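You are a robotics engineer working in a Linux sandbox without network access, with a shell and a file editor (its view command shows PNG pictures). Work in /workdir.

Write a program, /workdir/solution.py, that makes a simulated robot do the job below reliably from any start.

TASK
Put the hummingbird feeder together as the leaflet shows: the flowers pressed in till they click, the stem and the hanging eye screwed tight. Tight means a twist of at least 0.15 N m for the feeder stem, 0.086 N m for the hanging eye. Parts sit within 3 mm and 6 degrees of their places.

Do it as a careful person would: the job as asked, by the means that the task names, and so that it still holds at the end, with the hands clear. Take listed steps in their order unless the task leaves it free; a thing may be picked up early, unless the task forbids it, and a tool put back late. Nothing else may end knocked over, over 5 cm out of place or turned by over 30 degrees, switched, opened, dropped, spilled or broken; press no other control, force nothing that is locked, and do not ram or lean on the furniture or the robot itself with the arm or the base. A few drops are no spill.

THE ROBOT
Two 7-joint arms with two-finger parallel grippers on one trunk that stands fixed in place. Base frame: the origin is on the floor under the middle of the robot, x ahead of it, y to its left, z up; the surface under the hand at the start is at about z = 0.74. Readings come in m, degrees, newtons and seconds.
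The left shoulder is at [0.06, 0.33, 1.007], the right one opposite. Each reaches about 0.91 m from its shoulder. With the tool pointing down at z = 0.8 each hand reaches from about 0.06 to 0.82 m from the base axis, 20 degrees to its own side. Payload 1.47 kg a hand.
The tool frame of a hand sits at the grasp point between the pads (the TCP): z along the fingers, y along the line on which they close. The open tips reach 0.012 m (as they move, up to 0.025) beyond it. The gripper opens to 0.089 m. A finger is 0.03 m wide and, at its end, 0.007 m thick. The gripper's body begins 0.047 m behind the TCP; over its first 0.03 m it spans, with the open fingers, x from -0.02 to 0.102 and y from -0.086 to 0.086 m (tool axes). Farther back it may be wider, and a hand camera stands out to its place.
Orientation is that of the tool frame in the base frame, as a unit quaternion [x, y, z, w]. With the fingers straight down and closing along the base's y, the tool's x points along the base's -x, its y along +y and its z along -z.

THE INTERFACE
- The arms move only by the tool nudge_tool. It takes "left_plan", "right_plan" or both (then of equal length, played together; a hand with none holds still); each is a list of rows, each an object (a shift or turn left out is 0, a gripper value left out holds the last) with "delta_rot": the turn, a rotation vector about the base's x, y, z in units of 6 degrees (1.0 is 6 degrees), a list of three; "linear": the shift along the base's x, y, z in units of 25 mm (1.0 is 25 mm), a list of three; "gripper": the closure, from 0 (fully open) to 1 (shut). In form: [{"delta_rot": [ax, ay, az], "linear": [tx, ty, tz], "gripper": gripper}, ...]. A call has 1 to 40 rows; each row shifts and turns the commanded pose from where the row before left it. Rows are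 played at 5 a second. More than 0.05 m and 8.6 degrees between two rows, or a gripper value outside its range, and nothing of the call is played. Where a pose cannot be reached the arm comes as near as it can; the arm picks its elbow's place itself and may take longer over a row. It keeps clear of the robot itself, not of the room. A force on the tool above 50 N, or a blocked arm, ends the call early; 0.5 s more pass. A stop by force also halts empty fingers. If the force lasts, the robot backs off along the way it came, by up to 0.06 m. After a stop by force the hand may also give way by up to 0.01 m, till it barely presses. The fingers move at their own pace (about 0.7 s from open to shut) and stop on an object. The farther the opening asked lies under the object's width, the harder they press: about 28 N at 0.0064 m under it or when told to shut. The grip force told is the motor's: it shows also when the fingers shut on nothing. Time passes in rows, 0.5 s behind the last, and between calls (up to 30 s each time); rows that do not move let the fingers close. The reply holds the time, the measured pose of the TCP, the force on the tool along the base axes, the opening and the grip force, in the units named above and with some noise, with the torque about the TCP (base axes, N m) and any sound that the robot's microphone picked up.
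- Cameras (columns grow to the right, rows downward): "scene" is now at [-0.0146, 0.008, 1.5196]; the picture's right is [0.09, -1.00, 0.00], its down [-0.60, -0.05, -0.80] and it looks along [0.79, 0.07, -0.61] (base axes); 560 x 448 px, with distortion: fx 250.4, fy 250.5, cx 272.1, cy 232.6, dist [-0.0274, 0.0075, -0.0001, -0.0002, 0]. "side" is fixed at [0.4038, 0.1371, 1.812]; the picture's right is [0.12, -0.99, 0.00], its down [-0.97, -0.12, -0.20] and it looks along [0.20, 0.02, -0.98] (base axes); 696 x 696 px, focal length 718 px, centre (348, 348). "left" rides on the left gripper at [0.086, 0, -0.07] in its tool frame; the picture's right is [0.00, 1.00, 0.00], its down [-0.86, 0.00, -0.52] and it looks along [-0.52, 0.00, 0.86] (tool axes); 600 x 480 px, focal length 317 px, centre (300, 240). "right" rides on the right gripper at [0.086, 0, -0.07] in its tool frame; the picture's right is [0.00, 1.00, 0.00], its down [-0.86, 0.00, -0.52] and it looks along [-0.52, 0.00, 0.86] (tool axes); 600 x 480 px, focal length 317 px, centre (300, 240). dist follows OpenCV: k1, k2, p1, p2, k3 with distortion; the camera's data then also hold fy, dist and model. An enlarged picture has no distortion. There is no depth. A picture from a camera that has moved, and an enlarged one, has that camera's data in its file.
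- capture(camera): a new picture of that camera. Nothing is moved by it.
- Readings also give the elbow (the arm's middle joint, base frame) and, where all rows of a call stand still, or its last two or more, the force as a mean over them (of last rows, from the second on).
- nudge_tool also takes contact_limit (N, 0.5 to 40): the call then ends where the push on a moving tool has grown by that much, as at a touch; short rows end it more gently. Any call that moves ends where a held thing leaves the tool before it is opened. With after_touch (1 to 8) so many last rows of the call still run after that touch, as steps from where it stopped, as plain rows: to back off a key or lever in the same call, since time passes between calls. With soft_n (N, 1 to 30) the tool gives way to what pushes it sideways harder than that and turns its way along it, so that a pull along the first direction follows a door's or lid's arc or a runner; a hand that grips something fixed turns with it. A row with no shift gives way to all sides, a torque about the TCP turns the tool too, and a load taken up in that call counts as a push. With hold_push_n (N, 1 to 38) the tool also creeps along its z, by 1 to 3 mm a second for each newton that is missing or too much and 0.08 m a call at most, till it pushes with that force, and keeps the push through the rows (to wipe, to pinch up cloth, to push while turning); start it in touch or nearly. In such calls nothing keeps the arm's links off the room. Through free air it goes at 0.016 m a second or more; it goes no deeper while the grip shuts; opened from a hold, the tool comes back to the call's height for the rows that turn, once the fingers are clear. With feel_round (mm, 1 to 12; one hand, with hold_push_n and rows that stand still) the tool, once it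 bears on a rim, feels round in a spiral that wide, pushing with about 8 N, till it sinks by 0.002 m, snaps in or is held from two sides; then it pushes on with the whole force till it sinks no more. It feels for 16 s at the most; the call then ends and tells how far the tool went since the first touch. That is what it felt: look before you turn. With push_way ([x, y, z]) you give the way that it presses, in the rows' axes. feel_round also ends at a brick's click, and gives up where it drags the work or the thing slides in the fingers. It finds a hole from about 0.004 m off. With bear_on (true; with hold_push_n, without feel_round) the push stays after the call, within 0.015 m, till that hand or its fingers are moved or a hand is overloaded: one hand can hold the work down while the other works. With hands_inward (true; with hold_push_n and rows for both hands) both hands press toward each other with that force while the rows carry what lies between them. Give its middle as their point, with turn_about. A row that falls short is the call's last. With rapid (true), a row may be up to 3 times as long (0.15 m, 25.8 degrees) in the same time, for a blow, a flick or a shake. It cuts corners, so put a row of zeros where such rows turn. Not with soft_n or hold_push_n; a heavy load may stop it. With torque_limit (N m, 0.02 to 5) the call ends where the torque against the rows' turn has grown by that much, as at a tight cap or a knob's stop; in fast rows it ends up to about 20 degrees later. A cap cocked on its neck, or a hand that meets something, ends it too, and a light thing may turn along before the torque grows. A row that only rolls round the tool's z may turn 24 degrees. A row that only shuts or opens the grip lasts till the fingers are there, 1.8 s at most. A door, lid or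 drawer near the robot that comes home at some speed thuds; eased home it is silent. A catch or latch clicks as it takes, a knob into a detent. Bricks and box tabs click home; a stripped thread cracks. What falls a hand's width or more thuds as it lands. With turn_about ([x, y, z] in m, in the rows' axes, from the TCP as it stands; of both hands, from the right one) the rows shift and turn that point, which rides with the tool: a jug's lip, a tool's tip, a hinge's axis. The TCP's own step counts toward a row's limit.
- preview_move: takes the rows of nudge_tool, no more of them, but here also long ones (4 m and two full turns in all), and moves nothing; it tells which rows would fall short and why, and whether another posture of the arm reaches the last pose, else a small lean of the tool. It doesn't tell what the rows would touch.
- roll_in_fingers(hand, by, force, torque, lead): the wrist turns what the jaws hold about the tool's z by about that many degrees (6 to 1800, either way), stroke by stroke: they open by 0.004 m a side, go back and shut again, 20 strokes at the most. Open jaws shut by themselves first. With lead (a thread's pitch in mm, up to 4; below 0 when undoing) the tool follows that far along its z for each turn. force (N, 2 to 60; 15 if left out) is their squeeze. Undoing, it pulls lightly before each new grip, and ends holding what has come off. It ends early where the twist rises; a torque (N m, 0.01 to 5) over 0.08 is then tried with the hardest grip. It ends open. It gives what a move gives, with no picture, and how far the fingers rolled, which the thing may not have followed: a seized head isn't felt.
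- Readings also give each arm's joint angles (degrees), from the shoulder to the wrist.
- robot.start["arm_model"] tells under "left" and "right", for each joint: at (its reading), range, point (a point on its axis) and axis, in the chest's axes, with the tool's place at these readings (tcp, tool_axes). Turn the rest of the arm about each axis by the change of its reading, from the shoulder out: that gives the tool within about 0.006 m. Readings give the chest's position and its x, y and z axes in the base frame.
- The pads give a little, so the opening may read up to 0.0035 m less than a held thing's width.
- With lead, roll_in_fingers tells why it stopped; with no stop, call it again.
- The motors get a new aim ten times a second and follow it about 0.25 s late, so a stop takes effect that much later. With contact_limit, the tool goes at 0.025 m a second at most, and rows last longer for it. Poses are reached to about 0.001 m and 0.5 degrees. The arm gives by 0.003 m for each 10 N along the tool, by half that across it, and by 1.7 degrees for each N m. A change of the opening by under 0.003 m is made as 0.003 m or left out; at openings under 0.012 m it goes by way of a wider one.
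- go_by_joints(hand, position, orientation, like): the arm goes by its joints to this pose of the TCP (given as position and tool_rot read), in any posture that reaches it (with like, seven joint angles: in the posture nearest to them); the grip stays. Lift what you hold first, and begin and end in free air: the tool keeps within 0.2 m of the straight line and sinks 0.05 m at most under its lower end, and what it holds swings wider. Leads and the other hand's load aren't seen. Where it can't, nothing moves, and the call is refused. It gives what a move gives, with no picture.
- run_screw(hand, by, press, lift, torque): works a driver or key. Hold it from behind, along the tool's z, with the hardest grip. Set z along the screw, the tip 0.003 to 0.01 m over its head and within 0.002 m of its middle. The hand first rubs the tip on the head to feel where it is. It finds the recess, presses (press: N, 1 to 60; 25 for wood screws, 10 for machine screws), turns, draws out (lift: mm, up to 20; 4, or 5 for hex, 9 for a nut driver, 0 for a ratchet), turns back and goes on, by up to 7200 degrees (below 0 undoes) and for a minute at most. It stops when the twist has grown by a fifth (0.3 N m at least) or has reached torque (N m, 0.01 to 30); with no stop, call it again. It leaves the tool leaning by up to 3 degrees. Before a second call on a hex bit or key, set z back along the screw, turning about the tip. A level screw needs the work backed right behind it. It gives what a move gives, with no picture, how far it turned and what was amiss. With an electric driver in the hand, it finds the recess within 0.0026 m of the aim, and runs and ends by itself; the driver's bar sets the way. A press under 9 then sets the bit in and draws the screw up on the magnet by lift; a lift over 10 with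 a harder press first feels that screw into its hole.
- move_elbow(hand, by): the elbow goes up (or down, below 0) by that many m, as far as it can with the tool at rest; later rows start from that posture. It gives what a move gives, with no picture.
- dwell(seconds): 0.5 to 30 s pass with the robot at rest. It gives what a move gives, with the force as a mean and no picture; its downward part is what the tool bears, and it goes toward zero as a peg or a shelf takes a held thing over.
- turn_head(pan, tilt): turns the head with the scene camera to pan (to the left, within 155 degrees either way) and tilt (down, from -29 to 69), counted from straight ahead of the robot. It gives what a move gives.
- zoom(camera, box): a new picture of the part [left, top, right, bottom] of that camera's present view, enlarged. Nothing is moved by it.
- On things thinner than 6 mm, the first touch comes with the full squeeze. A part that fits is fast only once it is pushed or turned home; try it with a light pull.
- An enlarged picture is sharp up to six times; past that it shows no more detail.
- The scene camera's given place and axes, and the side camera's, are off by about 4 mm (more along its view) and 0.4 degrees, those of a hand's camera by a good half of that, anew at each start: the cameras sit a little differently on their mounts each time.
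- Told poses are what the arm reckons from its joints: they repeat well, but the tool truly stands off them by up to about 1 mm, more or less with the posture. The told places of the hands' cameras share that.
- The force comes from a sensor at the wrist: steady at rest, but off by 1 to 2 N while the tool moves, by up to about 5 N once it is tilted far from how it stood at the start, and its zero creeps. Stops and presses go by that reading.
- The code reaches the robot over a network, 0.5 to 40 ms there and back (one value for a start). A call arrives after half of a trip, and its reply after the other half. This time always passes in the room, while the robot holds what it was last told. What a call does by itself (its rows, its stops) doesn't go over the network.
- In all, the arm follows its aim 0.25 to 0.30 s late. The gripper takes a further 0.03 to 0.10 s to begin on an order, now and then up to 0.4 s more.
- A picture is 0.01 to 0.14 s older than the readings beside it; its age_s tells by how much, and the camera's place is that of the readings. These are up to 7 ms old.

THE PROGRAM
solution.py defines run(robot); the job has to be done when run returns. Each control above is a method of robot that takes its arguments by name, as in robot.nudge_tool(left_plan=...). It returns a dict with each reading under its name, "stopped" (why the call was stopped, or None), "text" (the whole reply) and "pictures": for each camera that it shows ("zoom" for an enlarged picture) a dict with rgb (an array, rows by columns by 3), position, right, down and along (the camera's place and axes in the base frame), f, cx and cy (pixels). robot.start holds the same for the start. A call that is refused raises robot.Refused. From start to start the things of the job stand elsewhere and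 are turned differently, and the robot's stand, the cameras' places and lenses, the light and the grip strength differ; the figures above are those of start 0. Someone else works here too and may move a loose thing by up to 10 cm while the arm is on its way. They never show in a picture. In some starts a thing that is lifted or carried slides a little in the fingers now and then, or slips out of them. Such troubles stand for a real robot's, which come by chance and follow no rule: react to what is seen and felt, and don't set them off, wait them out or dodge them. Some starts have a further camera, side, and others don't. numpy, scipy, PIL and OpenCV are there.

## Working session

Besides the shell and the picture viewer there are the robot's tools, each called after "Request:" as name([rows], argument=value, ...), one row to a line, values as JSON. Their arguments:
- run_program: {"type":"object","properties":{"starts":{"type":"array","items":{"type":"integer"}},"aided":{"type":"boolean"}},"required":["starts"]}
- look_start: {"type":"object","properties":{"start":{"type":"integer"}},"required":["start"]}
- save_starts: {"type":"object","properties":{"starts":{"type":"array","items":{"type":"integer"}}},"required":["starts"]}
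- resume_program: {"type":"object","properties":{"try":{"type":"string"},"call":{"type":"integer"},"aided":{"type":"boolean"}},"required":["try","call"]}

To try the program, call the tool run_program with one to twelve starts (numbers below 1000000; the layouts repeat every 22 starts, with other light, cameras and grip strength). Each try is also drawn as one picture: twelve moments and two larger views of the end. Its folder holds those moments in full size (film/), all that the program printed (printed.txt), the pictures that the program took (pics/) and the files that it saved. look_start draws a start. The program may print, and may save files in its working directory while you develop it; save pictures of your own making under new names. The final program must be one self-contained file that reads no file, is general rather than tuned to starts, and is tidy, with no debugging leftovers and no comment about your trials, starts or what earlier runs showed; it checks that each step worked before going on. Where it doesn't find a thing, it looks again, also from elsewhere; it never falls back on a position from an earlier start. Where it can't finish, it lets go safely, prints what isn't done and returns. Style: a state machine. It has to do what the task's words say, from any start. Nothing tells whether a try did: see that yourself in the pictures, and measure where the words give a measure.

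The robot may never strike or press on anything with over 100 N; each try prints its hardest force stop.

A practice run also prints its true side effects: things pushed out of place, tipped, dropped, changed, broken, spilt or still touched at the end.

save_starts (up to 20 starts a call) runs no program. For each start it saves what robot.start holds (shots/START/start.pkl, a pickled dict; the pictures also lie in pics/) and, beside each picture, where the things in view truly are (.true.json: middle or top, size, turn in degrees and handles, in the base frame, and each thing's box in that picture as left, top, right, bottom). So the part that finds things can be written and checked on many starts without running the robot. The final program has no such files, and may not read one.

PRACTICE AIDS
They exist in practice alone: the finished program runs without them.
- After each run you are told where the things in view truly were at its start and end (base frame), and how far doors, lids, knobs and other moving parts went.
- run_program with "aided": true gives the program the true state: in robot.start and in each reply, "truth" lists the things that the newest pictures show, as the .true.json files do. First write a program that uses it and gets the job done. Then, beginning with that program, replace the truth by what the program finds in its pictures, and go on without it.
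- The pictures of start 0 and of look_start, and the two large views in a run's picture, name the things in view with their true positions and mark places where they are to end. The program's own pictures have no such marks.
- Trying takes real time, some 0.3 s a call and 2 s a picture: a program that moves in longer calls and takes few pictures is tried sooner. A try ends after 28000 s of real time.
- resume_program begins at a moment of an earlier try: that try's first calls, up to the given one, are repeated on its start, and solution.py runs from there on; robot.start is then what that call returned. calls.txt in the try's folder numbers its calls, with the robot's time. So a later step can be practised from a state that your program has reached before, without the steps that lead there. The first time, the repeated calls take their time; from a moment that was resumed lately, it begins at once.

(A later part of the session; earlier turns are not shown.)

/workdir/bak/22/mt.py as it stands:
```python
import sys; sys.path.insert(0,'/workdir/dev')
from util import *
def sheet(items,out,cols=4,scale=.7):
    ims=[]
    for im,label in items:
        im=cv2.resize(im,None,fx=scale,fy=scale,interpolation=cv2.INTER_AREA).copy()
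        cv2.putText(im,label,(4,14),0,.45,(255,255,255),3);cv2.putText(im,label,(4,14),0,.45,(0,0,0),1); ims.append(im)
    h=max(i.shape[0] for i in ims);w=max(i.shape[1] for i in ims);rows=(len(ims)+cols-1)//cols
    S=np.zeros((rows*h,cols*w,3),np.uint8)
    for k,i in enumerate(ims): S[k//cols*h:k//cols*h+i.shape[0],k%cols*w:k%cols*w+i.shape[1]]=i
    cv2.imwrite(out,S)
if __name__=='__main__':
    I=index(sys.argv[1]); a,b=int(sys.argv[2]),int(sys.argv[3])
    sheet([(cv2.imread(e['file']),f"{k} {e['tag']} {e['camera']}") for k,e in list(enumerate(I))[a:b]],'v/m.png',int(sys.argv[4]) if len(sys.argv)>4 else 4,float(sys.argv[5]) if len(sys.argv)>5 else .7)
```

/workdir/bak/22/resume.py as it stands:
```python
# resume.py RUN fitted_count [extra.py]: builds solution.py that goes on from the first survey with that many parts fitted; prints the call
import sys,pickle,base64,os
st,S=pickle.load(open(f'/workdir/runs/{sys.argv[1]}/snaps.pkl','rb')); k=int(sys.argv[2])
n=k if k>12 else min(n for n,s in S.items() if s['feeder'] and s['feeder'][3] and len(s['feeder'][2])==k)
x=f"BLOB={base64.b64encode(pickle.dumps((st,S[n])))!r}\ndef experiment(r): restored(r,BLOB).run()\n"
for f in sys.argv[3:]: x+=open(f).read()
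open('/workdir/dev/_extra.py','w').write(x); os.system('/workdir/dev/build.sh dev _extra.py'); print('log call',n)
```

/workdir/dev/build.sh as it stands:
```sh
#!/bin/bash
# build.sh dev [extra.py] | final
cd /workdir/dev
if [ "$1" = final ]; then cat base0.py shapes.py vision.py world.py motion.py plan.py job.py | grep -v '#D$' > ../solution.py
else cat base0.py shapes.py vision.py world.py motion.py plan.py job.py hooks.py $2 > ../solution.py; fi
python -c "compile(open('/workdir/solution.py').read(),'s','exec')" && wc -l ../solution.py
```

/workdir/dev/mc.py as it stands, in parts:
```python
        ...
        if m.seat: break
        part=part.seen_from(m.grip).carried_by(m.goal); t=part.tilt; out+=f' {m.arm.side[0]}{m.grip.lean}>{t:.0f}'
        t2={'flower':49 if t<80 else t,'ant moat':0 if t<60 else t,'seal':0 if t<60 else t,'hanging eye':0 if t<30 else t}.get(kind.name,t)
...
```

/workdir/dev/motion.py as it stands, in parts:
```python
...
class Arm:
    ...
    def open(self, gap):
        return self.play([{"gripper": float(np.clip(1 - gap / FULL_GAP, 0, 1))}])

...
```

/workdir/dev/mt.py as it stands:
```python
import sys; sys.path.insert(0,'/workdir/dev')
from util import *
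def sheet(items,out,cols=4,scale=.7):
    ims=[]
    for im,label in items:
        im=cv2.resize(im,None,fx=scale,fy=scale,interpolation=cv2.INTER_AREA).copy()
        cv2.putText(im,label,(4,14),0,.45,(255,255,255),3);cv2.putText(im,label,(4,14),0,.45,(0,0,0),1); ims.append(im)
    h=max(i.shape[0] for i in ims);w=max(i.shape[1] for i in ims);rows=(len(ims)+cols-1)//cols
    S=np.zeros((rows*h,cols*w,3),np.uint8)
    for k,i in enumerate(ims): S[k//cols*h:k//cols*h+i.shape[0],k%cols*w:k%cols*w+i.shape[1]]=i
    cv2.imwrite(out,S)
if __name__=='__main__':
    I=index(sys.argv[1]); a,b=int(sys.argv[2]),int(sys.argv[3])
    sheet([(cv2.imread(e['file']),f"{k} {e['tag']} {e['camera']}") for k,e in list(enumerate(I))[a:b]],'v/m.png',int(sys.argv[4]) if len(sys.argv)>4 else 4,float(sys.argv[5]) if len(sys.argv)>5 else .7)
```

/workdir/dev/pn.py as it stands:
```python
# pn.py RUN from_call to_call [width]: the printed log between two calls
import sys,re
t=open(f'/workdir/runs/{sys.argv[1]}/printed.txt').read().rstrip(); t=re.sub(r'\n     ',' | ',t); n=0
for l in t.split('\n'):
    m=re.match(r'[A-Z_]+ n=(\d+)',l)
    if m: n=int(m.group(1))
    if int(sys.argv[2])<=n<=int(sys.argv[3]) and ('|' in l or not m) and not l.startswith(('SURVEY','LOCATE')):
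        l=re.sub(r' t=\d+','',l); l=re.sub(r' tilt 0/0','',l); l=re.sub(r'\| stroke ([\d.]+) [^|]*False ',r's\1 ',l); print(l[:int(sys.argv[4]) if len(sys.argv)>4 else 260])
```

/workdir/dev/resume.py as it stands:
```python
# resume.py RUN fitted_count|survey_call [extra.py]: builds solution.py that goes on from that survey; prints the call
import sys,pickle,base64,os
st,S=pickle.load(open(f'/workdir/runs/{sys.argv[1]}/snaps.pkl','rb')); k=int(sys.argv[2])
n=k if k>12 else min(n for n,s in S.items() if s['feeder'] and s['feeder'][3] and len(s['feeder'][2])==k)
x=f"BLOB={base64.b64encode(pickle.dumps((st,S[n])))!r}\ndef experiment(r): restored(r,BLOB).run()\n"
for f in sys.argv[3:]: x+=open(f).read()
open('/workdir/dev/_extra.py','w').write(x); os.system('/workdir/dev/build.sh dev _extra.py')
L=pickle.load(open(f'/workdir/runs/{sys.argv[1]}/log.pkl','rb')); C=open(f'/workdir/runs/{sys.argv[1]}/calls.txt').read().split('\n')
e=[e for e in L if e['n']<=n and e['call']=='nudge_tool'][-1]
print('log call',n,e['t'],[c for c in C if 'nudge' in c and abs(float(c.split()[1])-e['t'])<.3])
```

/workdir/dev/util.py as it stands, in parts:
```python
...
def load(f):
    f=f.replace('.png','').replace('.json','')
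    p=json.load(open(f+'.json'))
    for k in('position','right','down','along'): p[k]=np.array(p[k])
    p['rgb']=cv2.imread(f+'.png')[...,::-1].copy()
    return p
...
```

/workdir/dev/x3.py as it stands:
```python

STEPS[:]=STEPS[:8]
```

```bash
cd /workdir; sed -i 's/part=part.seen_from(m.grip).carried_by(m.goal)/part=m.hold.swung(part).seen_from(m.grip).carried_by(m.goal)/' dev/mc.py; sed -i "s/out+=f' {m.arm.side\[0\]}{m.grip.lean}>{t:.0f}'/out+=f' {m.arm.side[0]}{m.grip.lean}h{m.hold.height*1e3:.0f}\/{m.hold.swing:.0f}>{t:.0f}'/" dev/mc.py; dev/build.sh dev; cat dev/dv.py; time python dev/mc.py stem 60
```

```text
1742 ../solution.py
import sys; sys.path.insert(0,'/workdir/dev')
from mt import *
for m in ('base0','shapes','vision','world','motion','plan'): exec(compile(open(f'/workdir/dev/{m}.py').read(),f'dev/{m}.py','exec'))
np.set_printoptions(precision=2,suppress=True,linewidth=200)
def tool(e,p):
    A=np.c_[p['right'],p['down'],p['along']]
    s,c=np.sin(np.radians(CAMT)),np.cos(np.radians(CAMT))
    T=A@np.array([[0,1,0],[-c,0,-s],[-s,0,c]])
    return np.array(e['rd'][e['camera']+'_position']),T
CAMT=31.15
def draw(P,parts,others=(),im=None,k=1,gamma=1):
    if im is None:
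        im=cv2.resize(P.rgb[...,::-1],None,fx=k,fy=k,interpolation=cv2.INTER_CUBIC); im=(255*(im/255.)**gamma).astype(np.uint8)
    for part in parts:
        X,n,o=P.edges(part,[q for q in list(parts)+list(others) if q is not part])
        for u,oo in zip((P.project(X)+.5)*k-.5,o): cv2.circle(im,tuple(np.round(u*8).astype(int)),6,(255,255,0) if oo else (255,0,255),-1,cv2.LINE_AA,3)
    return im
def rect(P,origin,a,b,ar,br,res=12,grid=5,gamma=.6):
    "plane origin + s*a (right) + t*b (up), ranges in mm"
    s=np.arange(ar[0],ar[1],1/res);t=np.arange(br[1],br[0],-1/res)
    X=origin+s[None,:,None]*MM*np.array(a)+t[:,None,None]*MM*np.array(b)
    im=cv2.remap(P.rgb[...,::-1].copy(),P.project(X).astype(np.float32),None,cv2.INTER_CUBIC); im=(255*(im/255.)**gamma).astype(np.uint8); o=im.copy()
    for g in range(-300,300,grid):
        x=int(round((g-ar[0])*res));y=int(round((br[1]-g)*res))
        cv2.line(o,(x,0),(x,9999),(255,255,255),1);cv2.line(o,(0,y),(9999,y),(255,255,255),1)
        cv2.putText(im,str(g),(x-8,28),0,.35,(255,0,0),1);cv2.putText(im,str(g),(0,y+4),0,.35,(255,0,0),1)
    return cv2.addWeighted(im,.75,o,.25,0)
from scipy.spatial import cKDTree
def residuals(P,part,others,span=0):
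    X,n,o=P.edges(part,others); u=P.project(X); step=max(span*P.scale(part.at)/24,.5,P.focal/2000)
    S=P.evidence(part.shape.tint,u,n,o,step); pull=S**2*np.exp(-.5*(TAPS/3)**2)+1e-12
    f=pull@TAPS/pull.sum(1)
    for _ in range(2):
        pull=S**2*np.exp(-.5*((TAPS-f[:,None])/2)**2)+1e-12; f=pull@TAPS/pull.sum(1)
    w=pull.max(1)/(pull.max(1)+.01)/(1+(f/2.5)**2)**2
    return X,n,f,w,step
def tune(build,x,cases,rounds=6,sig=1.,span=0):
    "cases: dict(P,part,slack,others,arg)"
    x=np.array(x,float); x0=x.copy(); sig=np.broadcast_to(sig,x.shape)
    for it in range(rounds):
        H=np.diag(1/sig**2)*10; g=-H@(x-x0); qs=[]; cache={}
        for c in cases:
            key=c.get('arg')
            if key not in cache: cache[key]=(build(x,key),[build(x+1e-4*e,key) for e in np.eye(len(x))])
            sh,ds=cache[key]; P=c['P']
            part,q=align([P],replace(c['part'],shape=sh),c['slack'],c.get('others',()),c.get('search',.006)); c['fit']=part; c['q']=q; qs.append(q)
            X,n,f,w,step=residuals(P,part,c.get('others',()),span if it<rounds-2 else 0)
            if len(X)<8: continue
            idx=cKDTree(sh.points).query((X-part.at)@part.axes)[1]; u=P.project(X)
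            A=np.array([np.sum((P.project(X+(d.points[idx]-sh.points[idx])@part.axes.T*1e3)-u)*n,1)*10/step if len(d.points)==len(sh.points) else 0*f for d in ds]).T
            mv=[MM*a+0*X for a in np.eye(3)]+[np.radians(1)*np.cross(a,X-X.mean(0)) for a in np.eye(3)]
            B=np.array([np.sum((P.project(X+m/10)-u)*n,1)*10/step for m in mv]).T
            w=w*min(1,60/len(w))/2; sl=np.maximum(c['slack'],1e-4)
            K=np.linalg.inv((B.T*w)@B+np.diag(1/sl**2)); AB=(A.T*w)@B
            H+=(A.T*w)@A-AB@K@AB.T; g+=(A.T*w)@f-AB@K@((B.T*w)@f)
        x=x+np.linalg.solve(H,g); print(it,'q %.2f'%np.mean(qs),x)
    print('sd',np.sqrt(np.diag(np.linalg.inv(H))))
    return x
class RArm(Arm):
    def __init__(s,e): s.side=e['camera']; s.readings=e['rd']
def cal(I,side):
    "camera offset from the first finger picture of that side"
    e=next(e for e in I if e['camera']==side); a=RArm(e); P=Picture(load(e['file'])); f=a.fingers; ray=unit(f.middle-P.eye)
    seen,q=align_best([P],[f.moved(ray*MM*k) for k in (0,-4,4)],(4,4,4,0,0,0))
    return (f.at-seen.at)@f.axes,q
def pic(I,k,off=None):
    e=I[k]; a=RArm(e)
    if off is None: off=cal(I,e['camera'])[0]
    return Picture(load(e['file']),a.pose.axes@off),a
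def true_of(e,name):
    return [t for t in e['truth'] if t['name'].endswith(name)]
def undescribe(d):
    S={k.name:k.shape for k in STEPS}; S.update(BOWL=BOWL,CONE=CONE,POST=POST,HOLE=HOLE,ROD=ROD)
    return Part(S[d[0]] if isinstance(d[0],str) else Shape(d[0][0],*d[0][1]),d[1],d[2])
class Fits:
    def __init__(s,d):
        s.d=d; s.I={e['n']:e for e in index(d)}; best={}
        for f in pickle.load(open(d+'/fits.pkl','rb')):
            f['name']=f['part'][0] if isinstance(f['part'][0],str) else 'fingers' if len(f['part'][0][1])==4 else 'seal*'
            k=(f['n'][0],f['name'],f['by'],tuple(f['slack']))
            if k not in best or f['q']>best[k]['q']: best[k]=f
        s.F=list(best.values())
    def case(s,f):
        P=Picture(load(s.I[f['n'][0]]['file'])); P.eye=f['eye'][0]
        return dict(P=P,part=undescribe(f['part']),out=undescribe(f['out']),slack=f['slack'],others=[undescribe(o) for o in f['others']],search=f['search'],e=s.I[f['n'][0]],f=f)
    def show(s,f):
        c=s.case(f); return draw(c['P'],[c['out']],c['others'],gamma=.7),f"{s.d[-9:]} n{f['n'][0]} {f['by']} {f['name']} {f['q']:.2f}"
 W D l48h58/0>0;6 tilt 90 floor 0.000 at [0.78 0.  ] r 0.193 az -3  - none
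 W l-44h58/0>0; D l40h58/0>90 l60h58/0>0; D l32h58/0>90 l60h58/0>0; W l40h58/0>0; W l40h58/0>0; W l24h92/25>0; W l36h92/25>0; D D r-44h92/45>0; W l52h92/25>0; D l40h58/0>0;stem fails 1 hops [ 0 31 24  4] 87s
real	1m28.098s
user	1m27.871s
sys	0m0.935s
```

```bash
cd /workdir; python - <<'E'
import pickle
st,S=pickle.load(open('runs/029_start45/snaps.pkl','rb'))
print([(n,len(s['feeder'][2]) if s['feeder'] else None) for n,s in S.items()])
E
python dev/pn.py 029_start45 240 330 170 | head -80
```

```text
[(2, None), (14, 0), (40, 1), (65, 2), (102, 3), (136, 4), (171, 5), (201, 6), (231, 7), (257, 7), (263, 7), (276, 7), (291, 7), (305, 7), (320, 7), (334, 7), (348, 7), (370, 7), (401, 7), (486, 8), (512, 9), (537, 9), (564, 10), (587, 10), (668, 11)]
GRIP n=241 | gap 0.024 [28.00] [1.50 -0.50 -0.70] | gripped [-23.56 -0.10 69.22] 0.597 vs[-0.9 0.4 -0.1 tilt 0/1] | bias [0.13 0.01 -0.15]
Setback in SET_DOWN: stopped in row 4 (right hand): the held thing left the tool; the commanded pose is now the measured one
STUDY n=266 | study [0.8379 0.0326 0.7520] 0.827 ([0.8389 -0.0036 0.7497] 90.0 96.1 vs[2.3 -0.5 1.7 tilt 90/90])
numpy/_core/_methods.py:134: RuntimeWarning: overflow encountered in reduce
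  ret = umr_sum(arr, axis, dtype, out, keepdims, where=where) | drag left <[0.8311 0.0143 0.7862] y-53 l56> [0.013 0.048 0.000] | touch [-0.66 -0.43 3.08] [-1.90 0.00 5.4
STUDY n=280 | study [0.8415 0.0779 0.7497] 0.866 ([0.8513 0.0431 0.7505] 89.9 96.4 vs[2.5 -0.8 2.5 tilt 90/90])
DRAG n=285 | drag left <[0.8476 0.0553 0.7896] y-49 l40> [-0.048 0.013 0.000] | touch [0.30 0.30 1.92] [-1.80 0.60 6.00] | dragged [-46.50 13.80 -21.78] [1.10 -0.20 4.90]
STUDY n=294 | study [0.8131 0.1035 0.7506] 0.845 ([0.8463 0.0455 0.7504] 90.1 96.5 vs[2.4 -0.4 2.4 tilt 90/90])
DRAG n=299 | drag left <[0.8414 0.0576 0.7894] y-49 l40> [-0.043 0.025 0.000] | touch [0.10 0.38 2.15] [-0.10 -1.00 5.20] | dragged [-41.90 25.78 -21.75] [-0.90 0.10 5.10
STUDY n=309 | study [0.8112 0.1143 0.7504] 0.862 ([0.8394 0.0551 0.7508] 89.9 98.2 vs[3.7 -1.2 2.8 tilt 90/90])
DRAG n=314 | drag left <[0.8369 0.0638 0.7903] y-19 l32> [-0.043 0.025 0.000] | touch [-0.22 0.01 1.59] [0.30 0.30 5.40] | dragged [-42.02 24.31 -22.21] [1.20 -0.90 4.90]
STUDY n=323 | study [0.8027 0.1226 0.7509] 0.818 ([0.8386 0.0608 0.7505] 89.7 100.4 vs[3.8 -1.0 2.5 tilt 90/90])
DRAG n=328 | drag left <[0.8358 0.0694 0.7900] y-19 l32> [-0.043 0.025 0.000] | touch [-0.18 0.37 1.69] [-1.60 0.90 5.90] | dragged [-42.98 26.17 -22.11] [-0.30 0.10 1.90
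```

```bash
cd /workdir; python dev/resume.py 029_start45 263 dev/x3.py
```

```text
1746 ../solution.py
log call 263 348.9 ['262 348.9 s nudge_tool']
```

Request:
resume_program(try="029_start45", call=262, aided=true)

```text
start 45: the program ran to its end; ended at 509 s after 78 calls; force stops 1, the hardest at 50 N; side effects: none; picture: runs/032_start45/film.png
truly, at the start (base frame, m): feeder basin middle [0.651, 0.167, 0.778], turned -84.0 degrees; feeder cover middle [0.633, 0.433, 0.755], turned -81.0 degrees; ant moat middle [0.756, -0.095, 0.753], turned -93.0 degrees; moat seal middle [0.745, -0.177, 0.744], turned -88.0 degrees; feeder flower middle [0.603, 0.018, 0.757], turned -87.0 degrees; feeder flower middle [0.606, -0.046, 0.757], turned -87.0 degrees; feeder flower middle [0.609, -0.11, 0.757], turned -87.0 degrees; feeder flower middle [0.667, 0.021, 0.757], turned -87.0 degrees; feeder flower middle [0.67, -0.043, 0.757], turned -87.0 degrees; feeder flower middle [0.673, -0.107, 0.757], turned -87.0 degrees; feeder stem middle [0.795, -0.016, 0.791], turned -99.0 degrees; hanging eye middle [0.856, -0.172, 0.764], turned -86.0 degrees; flower block middle [0.638, -0.044, 0.749], turned -87.0 degrees
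truly, at the end (base frame, m): feeder basin middle [0.652, 0.166, 0.778], turned -84.0 degrees; feeder cover middle [0.651, 0.166, 0.789], turned -107.0 degrees; ant moat middle [0.756, -0.095, 0.753], turned -93.0 degrees; moat seal middle [0.745, -0.177, 0.744], turned -88.0 degrees; feeder flower middle [0.705, 0.179, 0.785], turned -11.0 degrees; feeder flower middle [0.612, 0.207, 0.785], turned -6.0 degrees; feeder flower middle [0.689, 0.125, 0.785], turned -127.0 degrees; feeder flower middle [0.596, 0.153, 0.785], turned 26.0 degrees; feeder flower middle [0.634, 0.112, 0.785], turned 104.0 degrees; feeder flower middle [0.667, 0.219, 0.785], turned -17.0 degrees; feeder stem middle [0.86, 0.075, 0.791], turned 76.0 degrees; hanging eye middle [0.856, -0.172, 0.764], turned -86.0 degrees
```

```bash
cd /workdir; cut -c1-260 runs/032_start45/printed.txt | head -70
```

```text
SURVEY n=2 t=350
     stock 0 1.000 ([0.8379 0.0325 0.7520] [0.8715 -0.1760 0.7520])
CHOOSE n=5 t=354
STUDY n=5 t=354
     study [0.8379 0.0325 0.7520] 0.797 ([0.8392 -0.0039 0.7506] 89.6 96.0 vs[2.6 -0.7 2.6 tilt 90/90])
CHOOSE n=9 t=361
     move stem h92/45 left <[0.8229 0.0930 0.7665] y-39 l44> <[0.6664 0.3698 0.8406] y-85 l-46> False 45.0
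APPROACH n=10 t=361
     look [-0.20 0.34 -0.00] 0.846 vs[2.4 -0.4 2.6 tilt 90/90]
GRIP n=13 t=366
     gap 0.000 [21.80] [-2.50 2.60 1.70]
Setback in GRIP: the fingers did not shut on the stem
RECOVER n=17 t=372
SURVEY n=20 t=375
     stock 0 1.000 ([0.8338 0.0469 0.7509] [0.8626 0.0267 0.7520] [0.8715 -0.1760 0.7520])
CHOOSE n=23 t=380
LOCATE n=23 t=380
     feeder [0.6507 0.1657 0.7400] 14.4 vs[-1.3 -0.3 -0.0 tilt 0/0]
     head offset [0.004 0.005 0.000]
SURVEY n=26 t=386
     stock 0 1.000 ([0.8338 0.0469 0.7509] [0.8626 0.0268 0.7520] [0.8715 -0.1760 0.7520])
CHOOSE n=29 t=390
STUDY n=29 t=390
     study [0.8338 0.0469 0.7509] 0.799 ([0.8710 -0.0073 0.7502] 89.3 107.1 vs[4.9 -1.2 2.2 tilt 89/90])
CHOOSE n=33 t=398
     move stem h92/45 left <[0.8386 0.0835 0.7680] y-28 l28> <[0.6179 0.3807 0.7697] y5 l29> False 89.8
APPROACH n=34 t=398
     look [0.06 -0.77 -0.00] 0.793 vs[5.0 -1.9 2.2 tilt 89/90]
GRIP n=37 t=403
Setback in GRIP: the fingers met something on their way to the stem
RECOVER n=39 t=407
SURVEY n=42 t=410
     stock 0 1.000 ([0.8560 0.0414 0.7508] [0.8641 0.0259 0.7520] [0.8716 -0.1760 0.7520])
CHOOSE n=45 t=416
LOCATE n=45 t=416
     feeder [0.6506 0.1658 0.7400] 12.3 vs[-1.4 -0.2 -0.0 tilt 0/0]
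     head offset [0.004 0.005 0.000]
SURVEY n=48 t=421
     stock 0 1.000 ([0.8560 0.0414 0.7508] [0.8640 0.0258 0.7520] [0.8716 -0.1761 0.7520])
CHOOSE n=51 t=425
STUDY n=51 t=425
     study [0.8560 0.0414 0.7508] 0.806 ([0.8718 -0.0081 0.7507] 89.4 106.2 vs[4.5 -1.7 2.7 tilt 89/90])
CHOOSE n=55 t=432
     move stem h92/45 left <[0.8388 0.0843 0.7668] y-29 l44> <[0.6664 0.3700 0.8405] y-85 l-45> False 45.0
APPROACH n=56 t=432
     look [-0.36 0.03 -0.00] 0.868 vs[4.2 -1.7 2.7 tilt 89/90]
GRIP n=59 t=438
     gap 0.006 [27.10] [-2.50 0.60 1.10]
     gripped [65.69 -0.38 80.19] 0.401 vs[-1.1 -2.9 10.8 tilt 94/99]
     bias [1.12 0.12 -0.08]
SET_DOWN n=63 t=443
Setback in SET_DOWN: the left hand fell short of its aim
RECOVER n=64 t=447
SET_DOWN n=64 t=447
Setback in SET_DOWN: stopped in row 19 (left hand): the arm was blocked; the commanded pose is now the measured one
RECOVER n=65 t=452
SET_DOWN n=65 t=452
Setback in SET_DOWN: stopped in row 26 (left hand): the arm was blocked; the commanded pose is now the measured one
RECOVER n=66 t=458
SET_DOWN n=66 t=458
Setback in SET_DOWN: stopped in row 25 (left hand): the force on the tool passed its limit at 50 N (the readings are from after the stop); the commanded pose is now the measured one
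RECOVER n=67 t=463
SET_DOWN n=67 t=463
Setback in SET_DOWN: stopped in row 22 (left hand): the arm was blocked; the commanded pose is now the measured one
RECOVER n=68 t=469
SET_DOWN n=68 t=469
Setback in SET_DOWN: stopped in row 26 (left hand): the arm was blocked; the commanded pose is now the measured one
RECOVER n=69 t=475
SET_DOWN n=69 t=475
Setback in SET_DOWN: stopped in row 26 (left hand): the arm was blocked; the commanded pose is now the measured one
```

View /workdir/runs/032_start45/film.png

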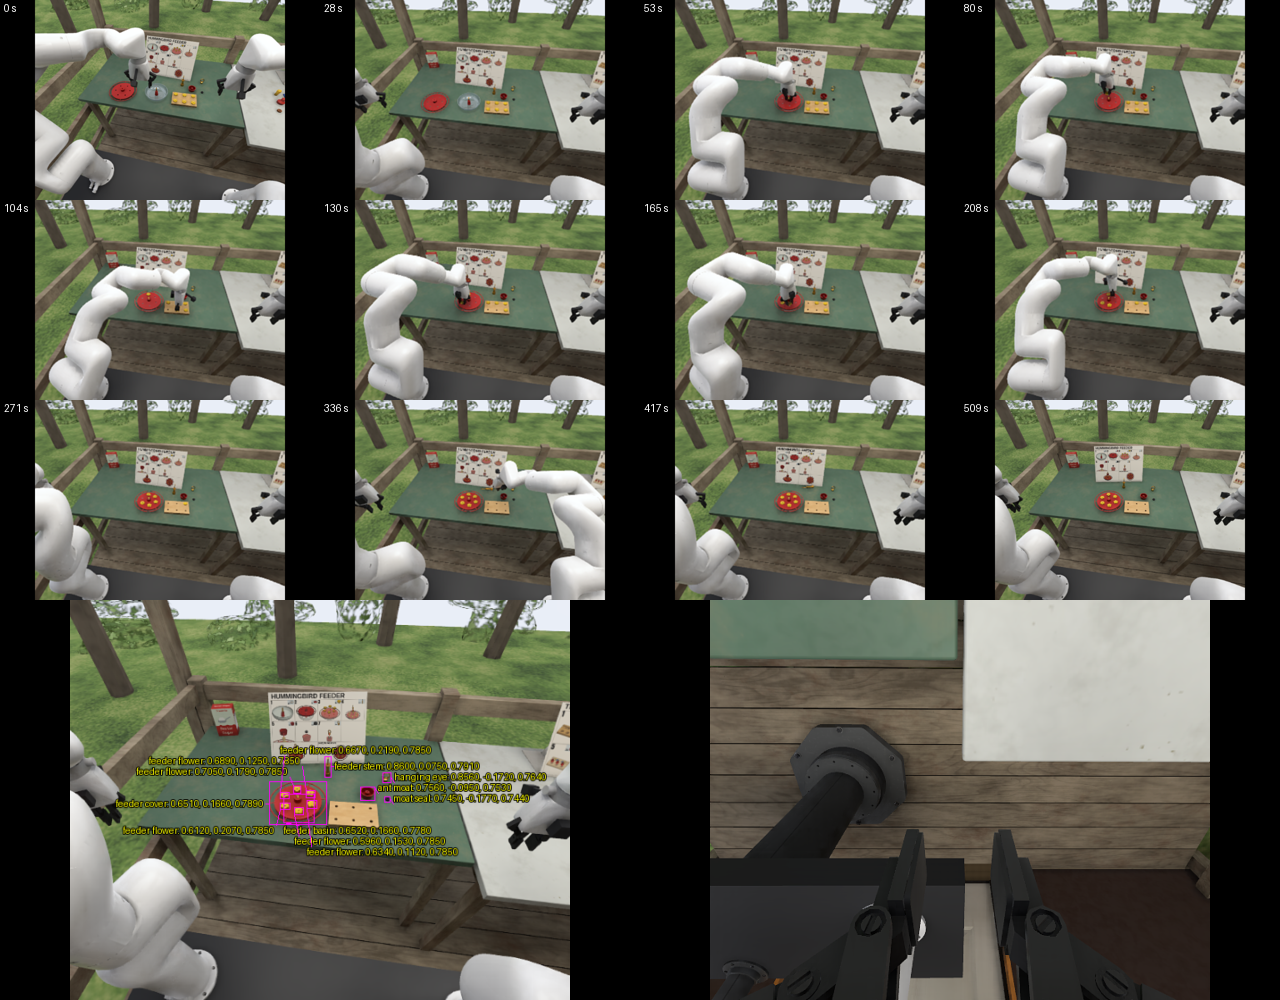

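```bash
cd /workdir; sed -n 70,120p runs/032_start45/printed.txt | cut -c1-220; cat dev/lg.py; python dev/lg.py runs/032_start45 56 80 | cut -c1-330
```

```text
Setback in SET_DOWN: stopped in row 26 (left hand): the arm was blocked; the commanded pose is now the measured one
RECOVER n=70 t=481
SET_DOWN n=70 t=481
Setback in SET_DOWN: stopped in row 25 (left hand): the arm was blocked; the commanded pose is now the measured one
RECOVER n=71 t=487
SET_DOWN n=71 t=487
Setback in SET_DOWN: stopped in row 25 (left hand): the arm was blocked; the commanded pose is now the measured one
Setback in letting go: stopped in row 25 (left hand): the arm was blocked; the commanded pose is now the measured one
Not done: stem
                                                                                                                                                                                                                            
import pickle,sys,numpy as np
L=pickle.load(open(sys.argv[1]+'/log.pkl','rb')); a,b=int(sys.argv[2]),int(sys.argv[3]); names=sys.argv[4:]
for e in L:
    if a<=e['n']<=b:
        k=e['args']; h='right' if 'right_plan' in k else 'left'; pl=k.get(h+'_plan')
        s=''
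        if pl:
            d=np.sum([r.get('linear',[0,0,0]) for r in pl],0)*25; w=np.sum([r.get('delta_rot',[0,0,0]) for r in pl],0)*6
            s=f"{h[0]} n{len(pl)} d{np.round(d,1).tolist()} w{round(w[2])} "+(f"g{pl[0]['gripper']:.2f}" if 'gripper' in pl[0] else '')+str({x:y for x,y in k.items() if 'plan' not in x} or '')
            s+=f" t{e['t']} p{e[h+'_position']} F{e[h+'_contact_force']} Tz{e[h+'_torque'][2]} gap{e[h+'_finger_gap']} {e.get('heard','')} {(e['stopped'] or '')[:60]}"
        else: s=e['call']+' '+str(e['tag'])
        tr=[(t['centre'],t['yaw'],t['tilt']) for t in e.get('truth',[]) for n in names if t['name'].endswith(n)]
        print(e['n'],e['stack'][min(3,len(e['stack'])-1)] if pl else e['stack'][1],s,tr or '')Traceback (most recent call last):
  File "/workdir/dev/lg.py", line 10, in <module>
    s+=f" t{e['t']} p{e[h+'_position']} F{e[h+'_contact_force']} Tz{e[h+'_torque'][2]} gap{e[h+'_finger_gap']} {e.get('heard','')} {(e['stopped'] or '')[:60]}"
            ~^^^^^
KeyError: 't'
```

```bash
cd /workdir; python - <<'E'
import pickle,numpy as np
L=pickle.load(open('runs/032_start45/log.pkl','rb'))
for e in L:
    if 12<=e['n']<=17 or 56<=e['n']<=80:
        if e['call']=='nudge_tool':
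            pl=e['args'].get('left_plan')
            if not pl: continue
            d=np.sum([r.get('linear',[0,0,0]) for r in pl],0)*25
            print(e['n'],e['tag'],len(pl),d.round(0),e['left_position'],'F',e['left_contact_force'],'J',e['left_joint angles'],'E',e['left_elbow'],e['left_finger_gap'],(e['stopped'] or '')[:70])
            if e['n'] in (64,65): print(e['text'])
        else: print(e['n'],e['call'],e['text'][:400] if e['call']=='preview_move' else '')
E
```

```text
12 APPROACH 5 [  2.   5. -22.] [0.8228, 0.0928, 0.8086] F [-2.1, 1.4, -1.2] J [-8.9, 65.5, 35.4, 72.6, -22.8, 11.2, -20.8] E [0.346, 0.3441, 1.0899] 0.0471 
13 zoom 
14 GRIP 2 [-0.  0.  0.] [0.8228, 0.0927, 0.8084] F [-2.0, 1.3, -1.3] J [-8.9, 65.5, 35.4, 72.6, -22.7, 11.2, -20.7] E [0.346, 0.3441, 1.0899] 0.0471 
15 GRIP 2 [-0.  0.  0.] [0.8225, 0.0936, 0.8085] F [-1.7, 1.2, -0.8] J [-9.0, 65.4, 35.5, 72.7, -22.7, 11.2, -20.8] E [0.3459, 0.3448, 1.0898] 0.0471 
16 GRIP 12 [  0.   0. -42.] [0.8226, 0.0932, 0.7667] F [-1.8, 1.4, -0.6] J [-7.7, 70.6, 34.3, 70.1, -23.1, 8.6, -22.1] E [0.3518, 0.3401, 1.064] 0.0471 
17 GRIP 1 [0 0 0] [0.8227, 0.0944, 0.7674] F [-2.5, 2.6, 1.7] J [-7.8, 70.5, 34.3, 70.2, -23.1, 8.5, -22.1] E [0.3518, 0.3401, 1.064] 0.0 
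56 preview_move every row is in reach
57 APPROACH 1 [0 0 0] [0.8375, 0.0966, 0.8287] F [-1.4, 0.3, -0.9] J [-2.3, 69.0, 38.9, 52.8, -46.8, 39.4, 15.0] E [0.3491, 0.3091, 1.074] 0.0471 
58 APPROACH 4 [  1. -12. -21.] [0.8385, 0.084, 0.8079] F [-1.8, 1.2, -1.0] J [-8.9, 71.5, 40.2, 63.9, -57.4, 15.8, 15.0] E [0.352, 0.3411, 1.0619] 0.0471 
59 zoom 
60 GRIP 12 [  0.   0. -41.] [0.8385, 0.0841, 0.7671] F [-2.1, 1.2, -0.5] J [-6.9, 76.1, 37.8, 60.6, -57.7, 13.0, 14.9] E [0.3559, 0.3339, 1.0368] 0.0471 
61 GRIP 1 [0 0 0] [0.8386, 0.0839, 0.7676] F [-2.5, 0.6, 1.1] J [-7.0, 76.2, 37.8, 60.6, -57.8, 12.8, 14.8] E [0.3559, 0.3339, 1.0368] 0.0057 
62 zoom 
63 GRIP 3 [ 0.  0. 20.] [0.8385, 0.0845, 0.787] F [-2.2, 1.1, -1.7] J [-7.8, 73.6, 38.5, 62.5, -57.0, 14.1, 14.7] E [0.354, 0.3371, 1.0512] 0.0057 
64 SET_DOWN 37 [-172.  286.   74.] [0.7848, 0.1732, 1.0063] F [-1.0, 0.8, -1.9] J [1.0, 64.9, 50.6, 19.9, -37.5, 87.2, -28.7] E [0.3388, 0.2841, 1.1011] 0.0053 
t: 446.9
left_position: [0.7848, 0.1732, 1.0063]
left_tool_rot: [0.911, -0.387, 0.133, 0.057]
left_contact_force: [-1.0, 0.8, -1.9]
left_torque: [-0.14, -0.17, 0.02]
left_finger_gap: 0.0053
left_grip_force: 27.1
left_joint angles: [1.0, 64.9, 50.6, 19.9, -37.5, 87.2, -28.7]
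left_elbow: [0.3388, 0.2841, 1.1011]
left hand out of reach, approached as far as the arm can: row 17 (row 17: the arm is stretched; short by 0.014 m and 5.0 degrees)
right_position: [0.4199, -0.4504, 0.9697]
right_tool_rot: [1.0, 0.0, 0.002, 0.003]
right_contact_force: [0.0, 0.1, -0.2]
right_torque: [-0.03, 0.0, -0.01]
right_finger_gap: 0.0319
right_grip_force: 0.1
right_joint angles: [-14.3, -17.6, -3.7, 134.5, -1.5, 62.8, -17.2]
right_elbow: [0.0221, -0.324, 1.3019]
left joints allow a turn about the tool's z of: [150.0, -210.0]
chest position: [-0.0, -0.0, 1.0069]
chest axes: [[1.0, 0.0, 0.0], [0.0, 1.0, 0.0], [0.0, 0.0, 1.0]]
head pan, tilt: [7.9, 47.9]
65 SET_DOWN 19 [  54.  -89. -219.] [0.846, 0.081, 0.826] F [-3.4, 1.6, 0.4] J [-6.7, 69.3, 35.9, 64.0, -51.0, 11.6, 12.7] E [0.3509, 0.3329, 1.071] 0.0057 stopped in row 19 (left hand): the arm was blocked; the commanded pose
t: 451.8
left_position: [0.846, 0.081, 0.826]
left_tool_rot: [0.889, -0.226, 0.385, 0.099]
left_contact_force: [-3.4, 1.6, 0.4]
left_torque: [-0.12, -0.28, 0.04]
left_finger_gap: 0.0057
left_grip_force: 27.4
left_joint angles: [-6.7, 69.3, 35.9, 64.0, -51.0, 11.6, 12.7]
left_elbow: [0.3509, 0.3329, 1.071]
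right_position: [0.4199, -0.4504, 0.9697]
right_tool_rot: [1.0, 0.0, 0.002, 0.002]
right_contact_force: [0.1, 0.4, 0.2]
right_torque: [-0.07, 0.01, -0.01]
right_finger_gap: 0.0319
right_grip_force: 0.0
right_joint angles: [-14.3, -17.6, -3.7, 134.5, -1.5, 62.8, -17.2]
right_elbow: [0.0221, -0.324, 1.3019]
left joints allow a turn about the tool's z of: [190.0, -230.0]
chest position: [-0.0, -0.0, 1.0069]
chest axes: [[1.0, 0.0, 0.0], [0.0, 1.0, 0.0], [0.0, 0.0, 1.0]]
head pan, tilt: [7.9, 47.9]
stops so far: 1
stopped in row 19 (left hand): the arm was blocked; the commanded pose is now the measured one
66 SET_DOWN 26 [ -8.   3. -39.] [0.8452, 0.0826, 0.8258] F [-3.1, 1.5, 0.8] J [-6.3, 68.6, 34.7, 64.6, -49.7, 11.2, 12.4] E [0.35, 0.3319, 1.074] 0.0057 stopped in row 26 (left hand): the arm was blocked; the commanded pose
67 SET_DOWN 26 [ -7.   2. -39.] [0.8388, 0.0843, 0.8271] F [-2.1, 1.0, -1.6] J [-7.3, 67.4, 36.4, 66.0, -48.0, 14.6, 10.1] E [0.348, 0.3361, 1.0811] 0.0057 stopped in row 25 (left hand): the force on the tool passed its limit 
68 SET_DOWN 22 [ -0.  -0. -40.] [0.8457, 0.0828, 0.826] F [-3.2, 1.5, 0.8] J [-5.5, 68.2, 33.4, 64.8, -45.9, 10.7, 9.7] E [0.3501, 0.329, 1.0751] 0.0057 stopped in row 22 (left hand): the arm was blocked; the commanded pose
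69 SET_DOWN 26 [ -7.   1. -39.] [0.8458, 0.0834, 0.8259] F [-3.3, 1.8, 0.4] J [-5.5, 68.1, 33.2, 64.9, -46.2, 10.4, 10.1] E [0.3502, 0.3289, 1.076] 0.0057 stopped in row 26 (left hand): the arm was blocked; the commanded pose
70 SET_DOWN 26 [ -7.   1. -39.] [0.8445, 0.0835, 0.8259] F [-3.3, 2.1, 0.8] J [-5.6, 67.7, 32.9, 65.6, -45.5, 10.0, 9.5] E [0.3489, 0.33, 1.078] 0.0057 stopped in row 26 (left hand): the arm was blocked; the commanded pose
71 SET_DOWN 25 [ -6.   1. -39.] [0.8455, 0.0833, 0.8258] F [-3.0, 1.4, 0.2] J [-5.5, 67.9, 32.7, 65.4, -45.5, 9.3, 9.8] E [0.349, 0.3289, 1.076] 0.0057 stopped in row 25 (left hand): the arm was blocked; the commanded pose
72 SET_DOWN 25 [ -7.   1. -39.] [0.8443, 0.0834, 0.826] F [-3.1, 1.5, 0.4] J [-5.4, 67.5, 32.5, 65.8, -45.5, 9.7, 10.0] E [0.349, 0.3289, 1.0778] 0.0057 stopped in row 25 (left hand): the arm was blocked; the commanded pose
73 SET_DOWN 25 [ -6.   1. -39.] [0.8439, 0.0828, 0.8264] F [-3.1, 2.1, -0.3] J [-5.2, 67.4, 32.3, 65.7, -45.3, 9.9, 10.1] E [0.3489, 0.328, 1.079] 0.0057 stopped in row 25 (left hand): the arm was blocked; the commanded pose
74 SET_DOWN 22 [  0.   0. -86.] [0.8442, 0.0828, 0.8263] F [-1.6, 1.3, -0.1] J [-5.1, 67.4, 32.1, 65.7, -45.2, 9.7, 10.1] E [0.3489, 0.328, 1.079] 0.0057 stopped in row 3 (left hand): the force on the tool changed by as much
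75 SET_DOWN 1 [0 0 0] [0.8441, 0.0827, 0.826] F [-2.1, 1.3, -1.0] J [-5.1, 67.4, 32.1, 65.7, -45.2, 9.7, 10.1] E [0.3488, 0.3278, 1.0781] 0.0141 
76 SET_DOWN 2 [ 0.  0. 10.] [0.8442, 0.0828, 0.8357] F [-2.3, 1.4, -1.1] J [-5.4, 66.3, 32.6, 66.3, -44.9, 10.4, 9.9] E [0.347, 0.3289, 1.0839] 0.0141 
77 SET_DOWN 4 [-0. -0. 40.] [0.8442, 0.0838, 0.8759] F [-2.0, 1.3, -1.3] J [-6.9, 62.2, 35.0, 67.8, -43.2, 13.7, 8.6] E [0.341, 0.3339, 1.1051] 0.0141 
78 SET_DOWN 22 [-484.  536.   94.] [0.3584, 0.6185, 0.9707] F [-0.5, -0.2, 0.1] J [-71.8, -11.4, 26.2, 127.2, 5.5, 63.5, -18.6] E [0.078, 0.3119, 1.304] 0.0141 
```

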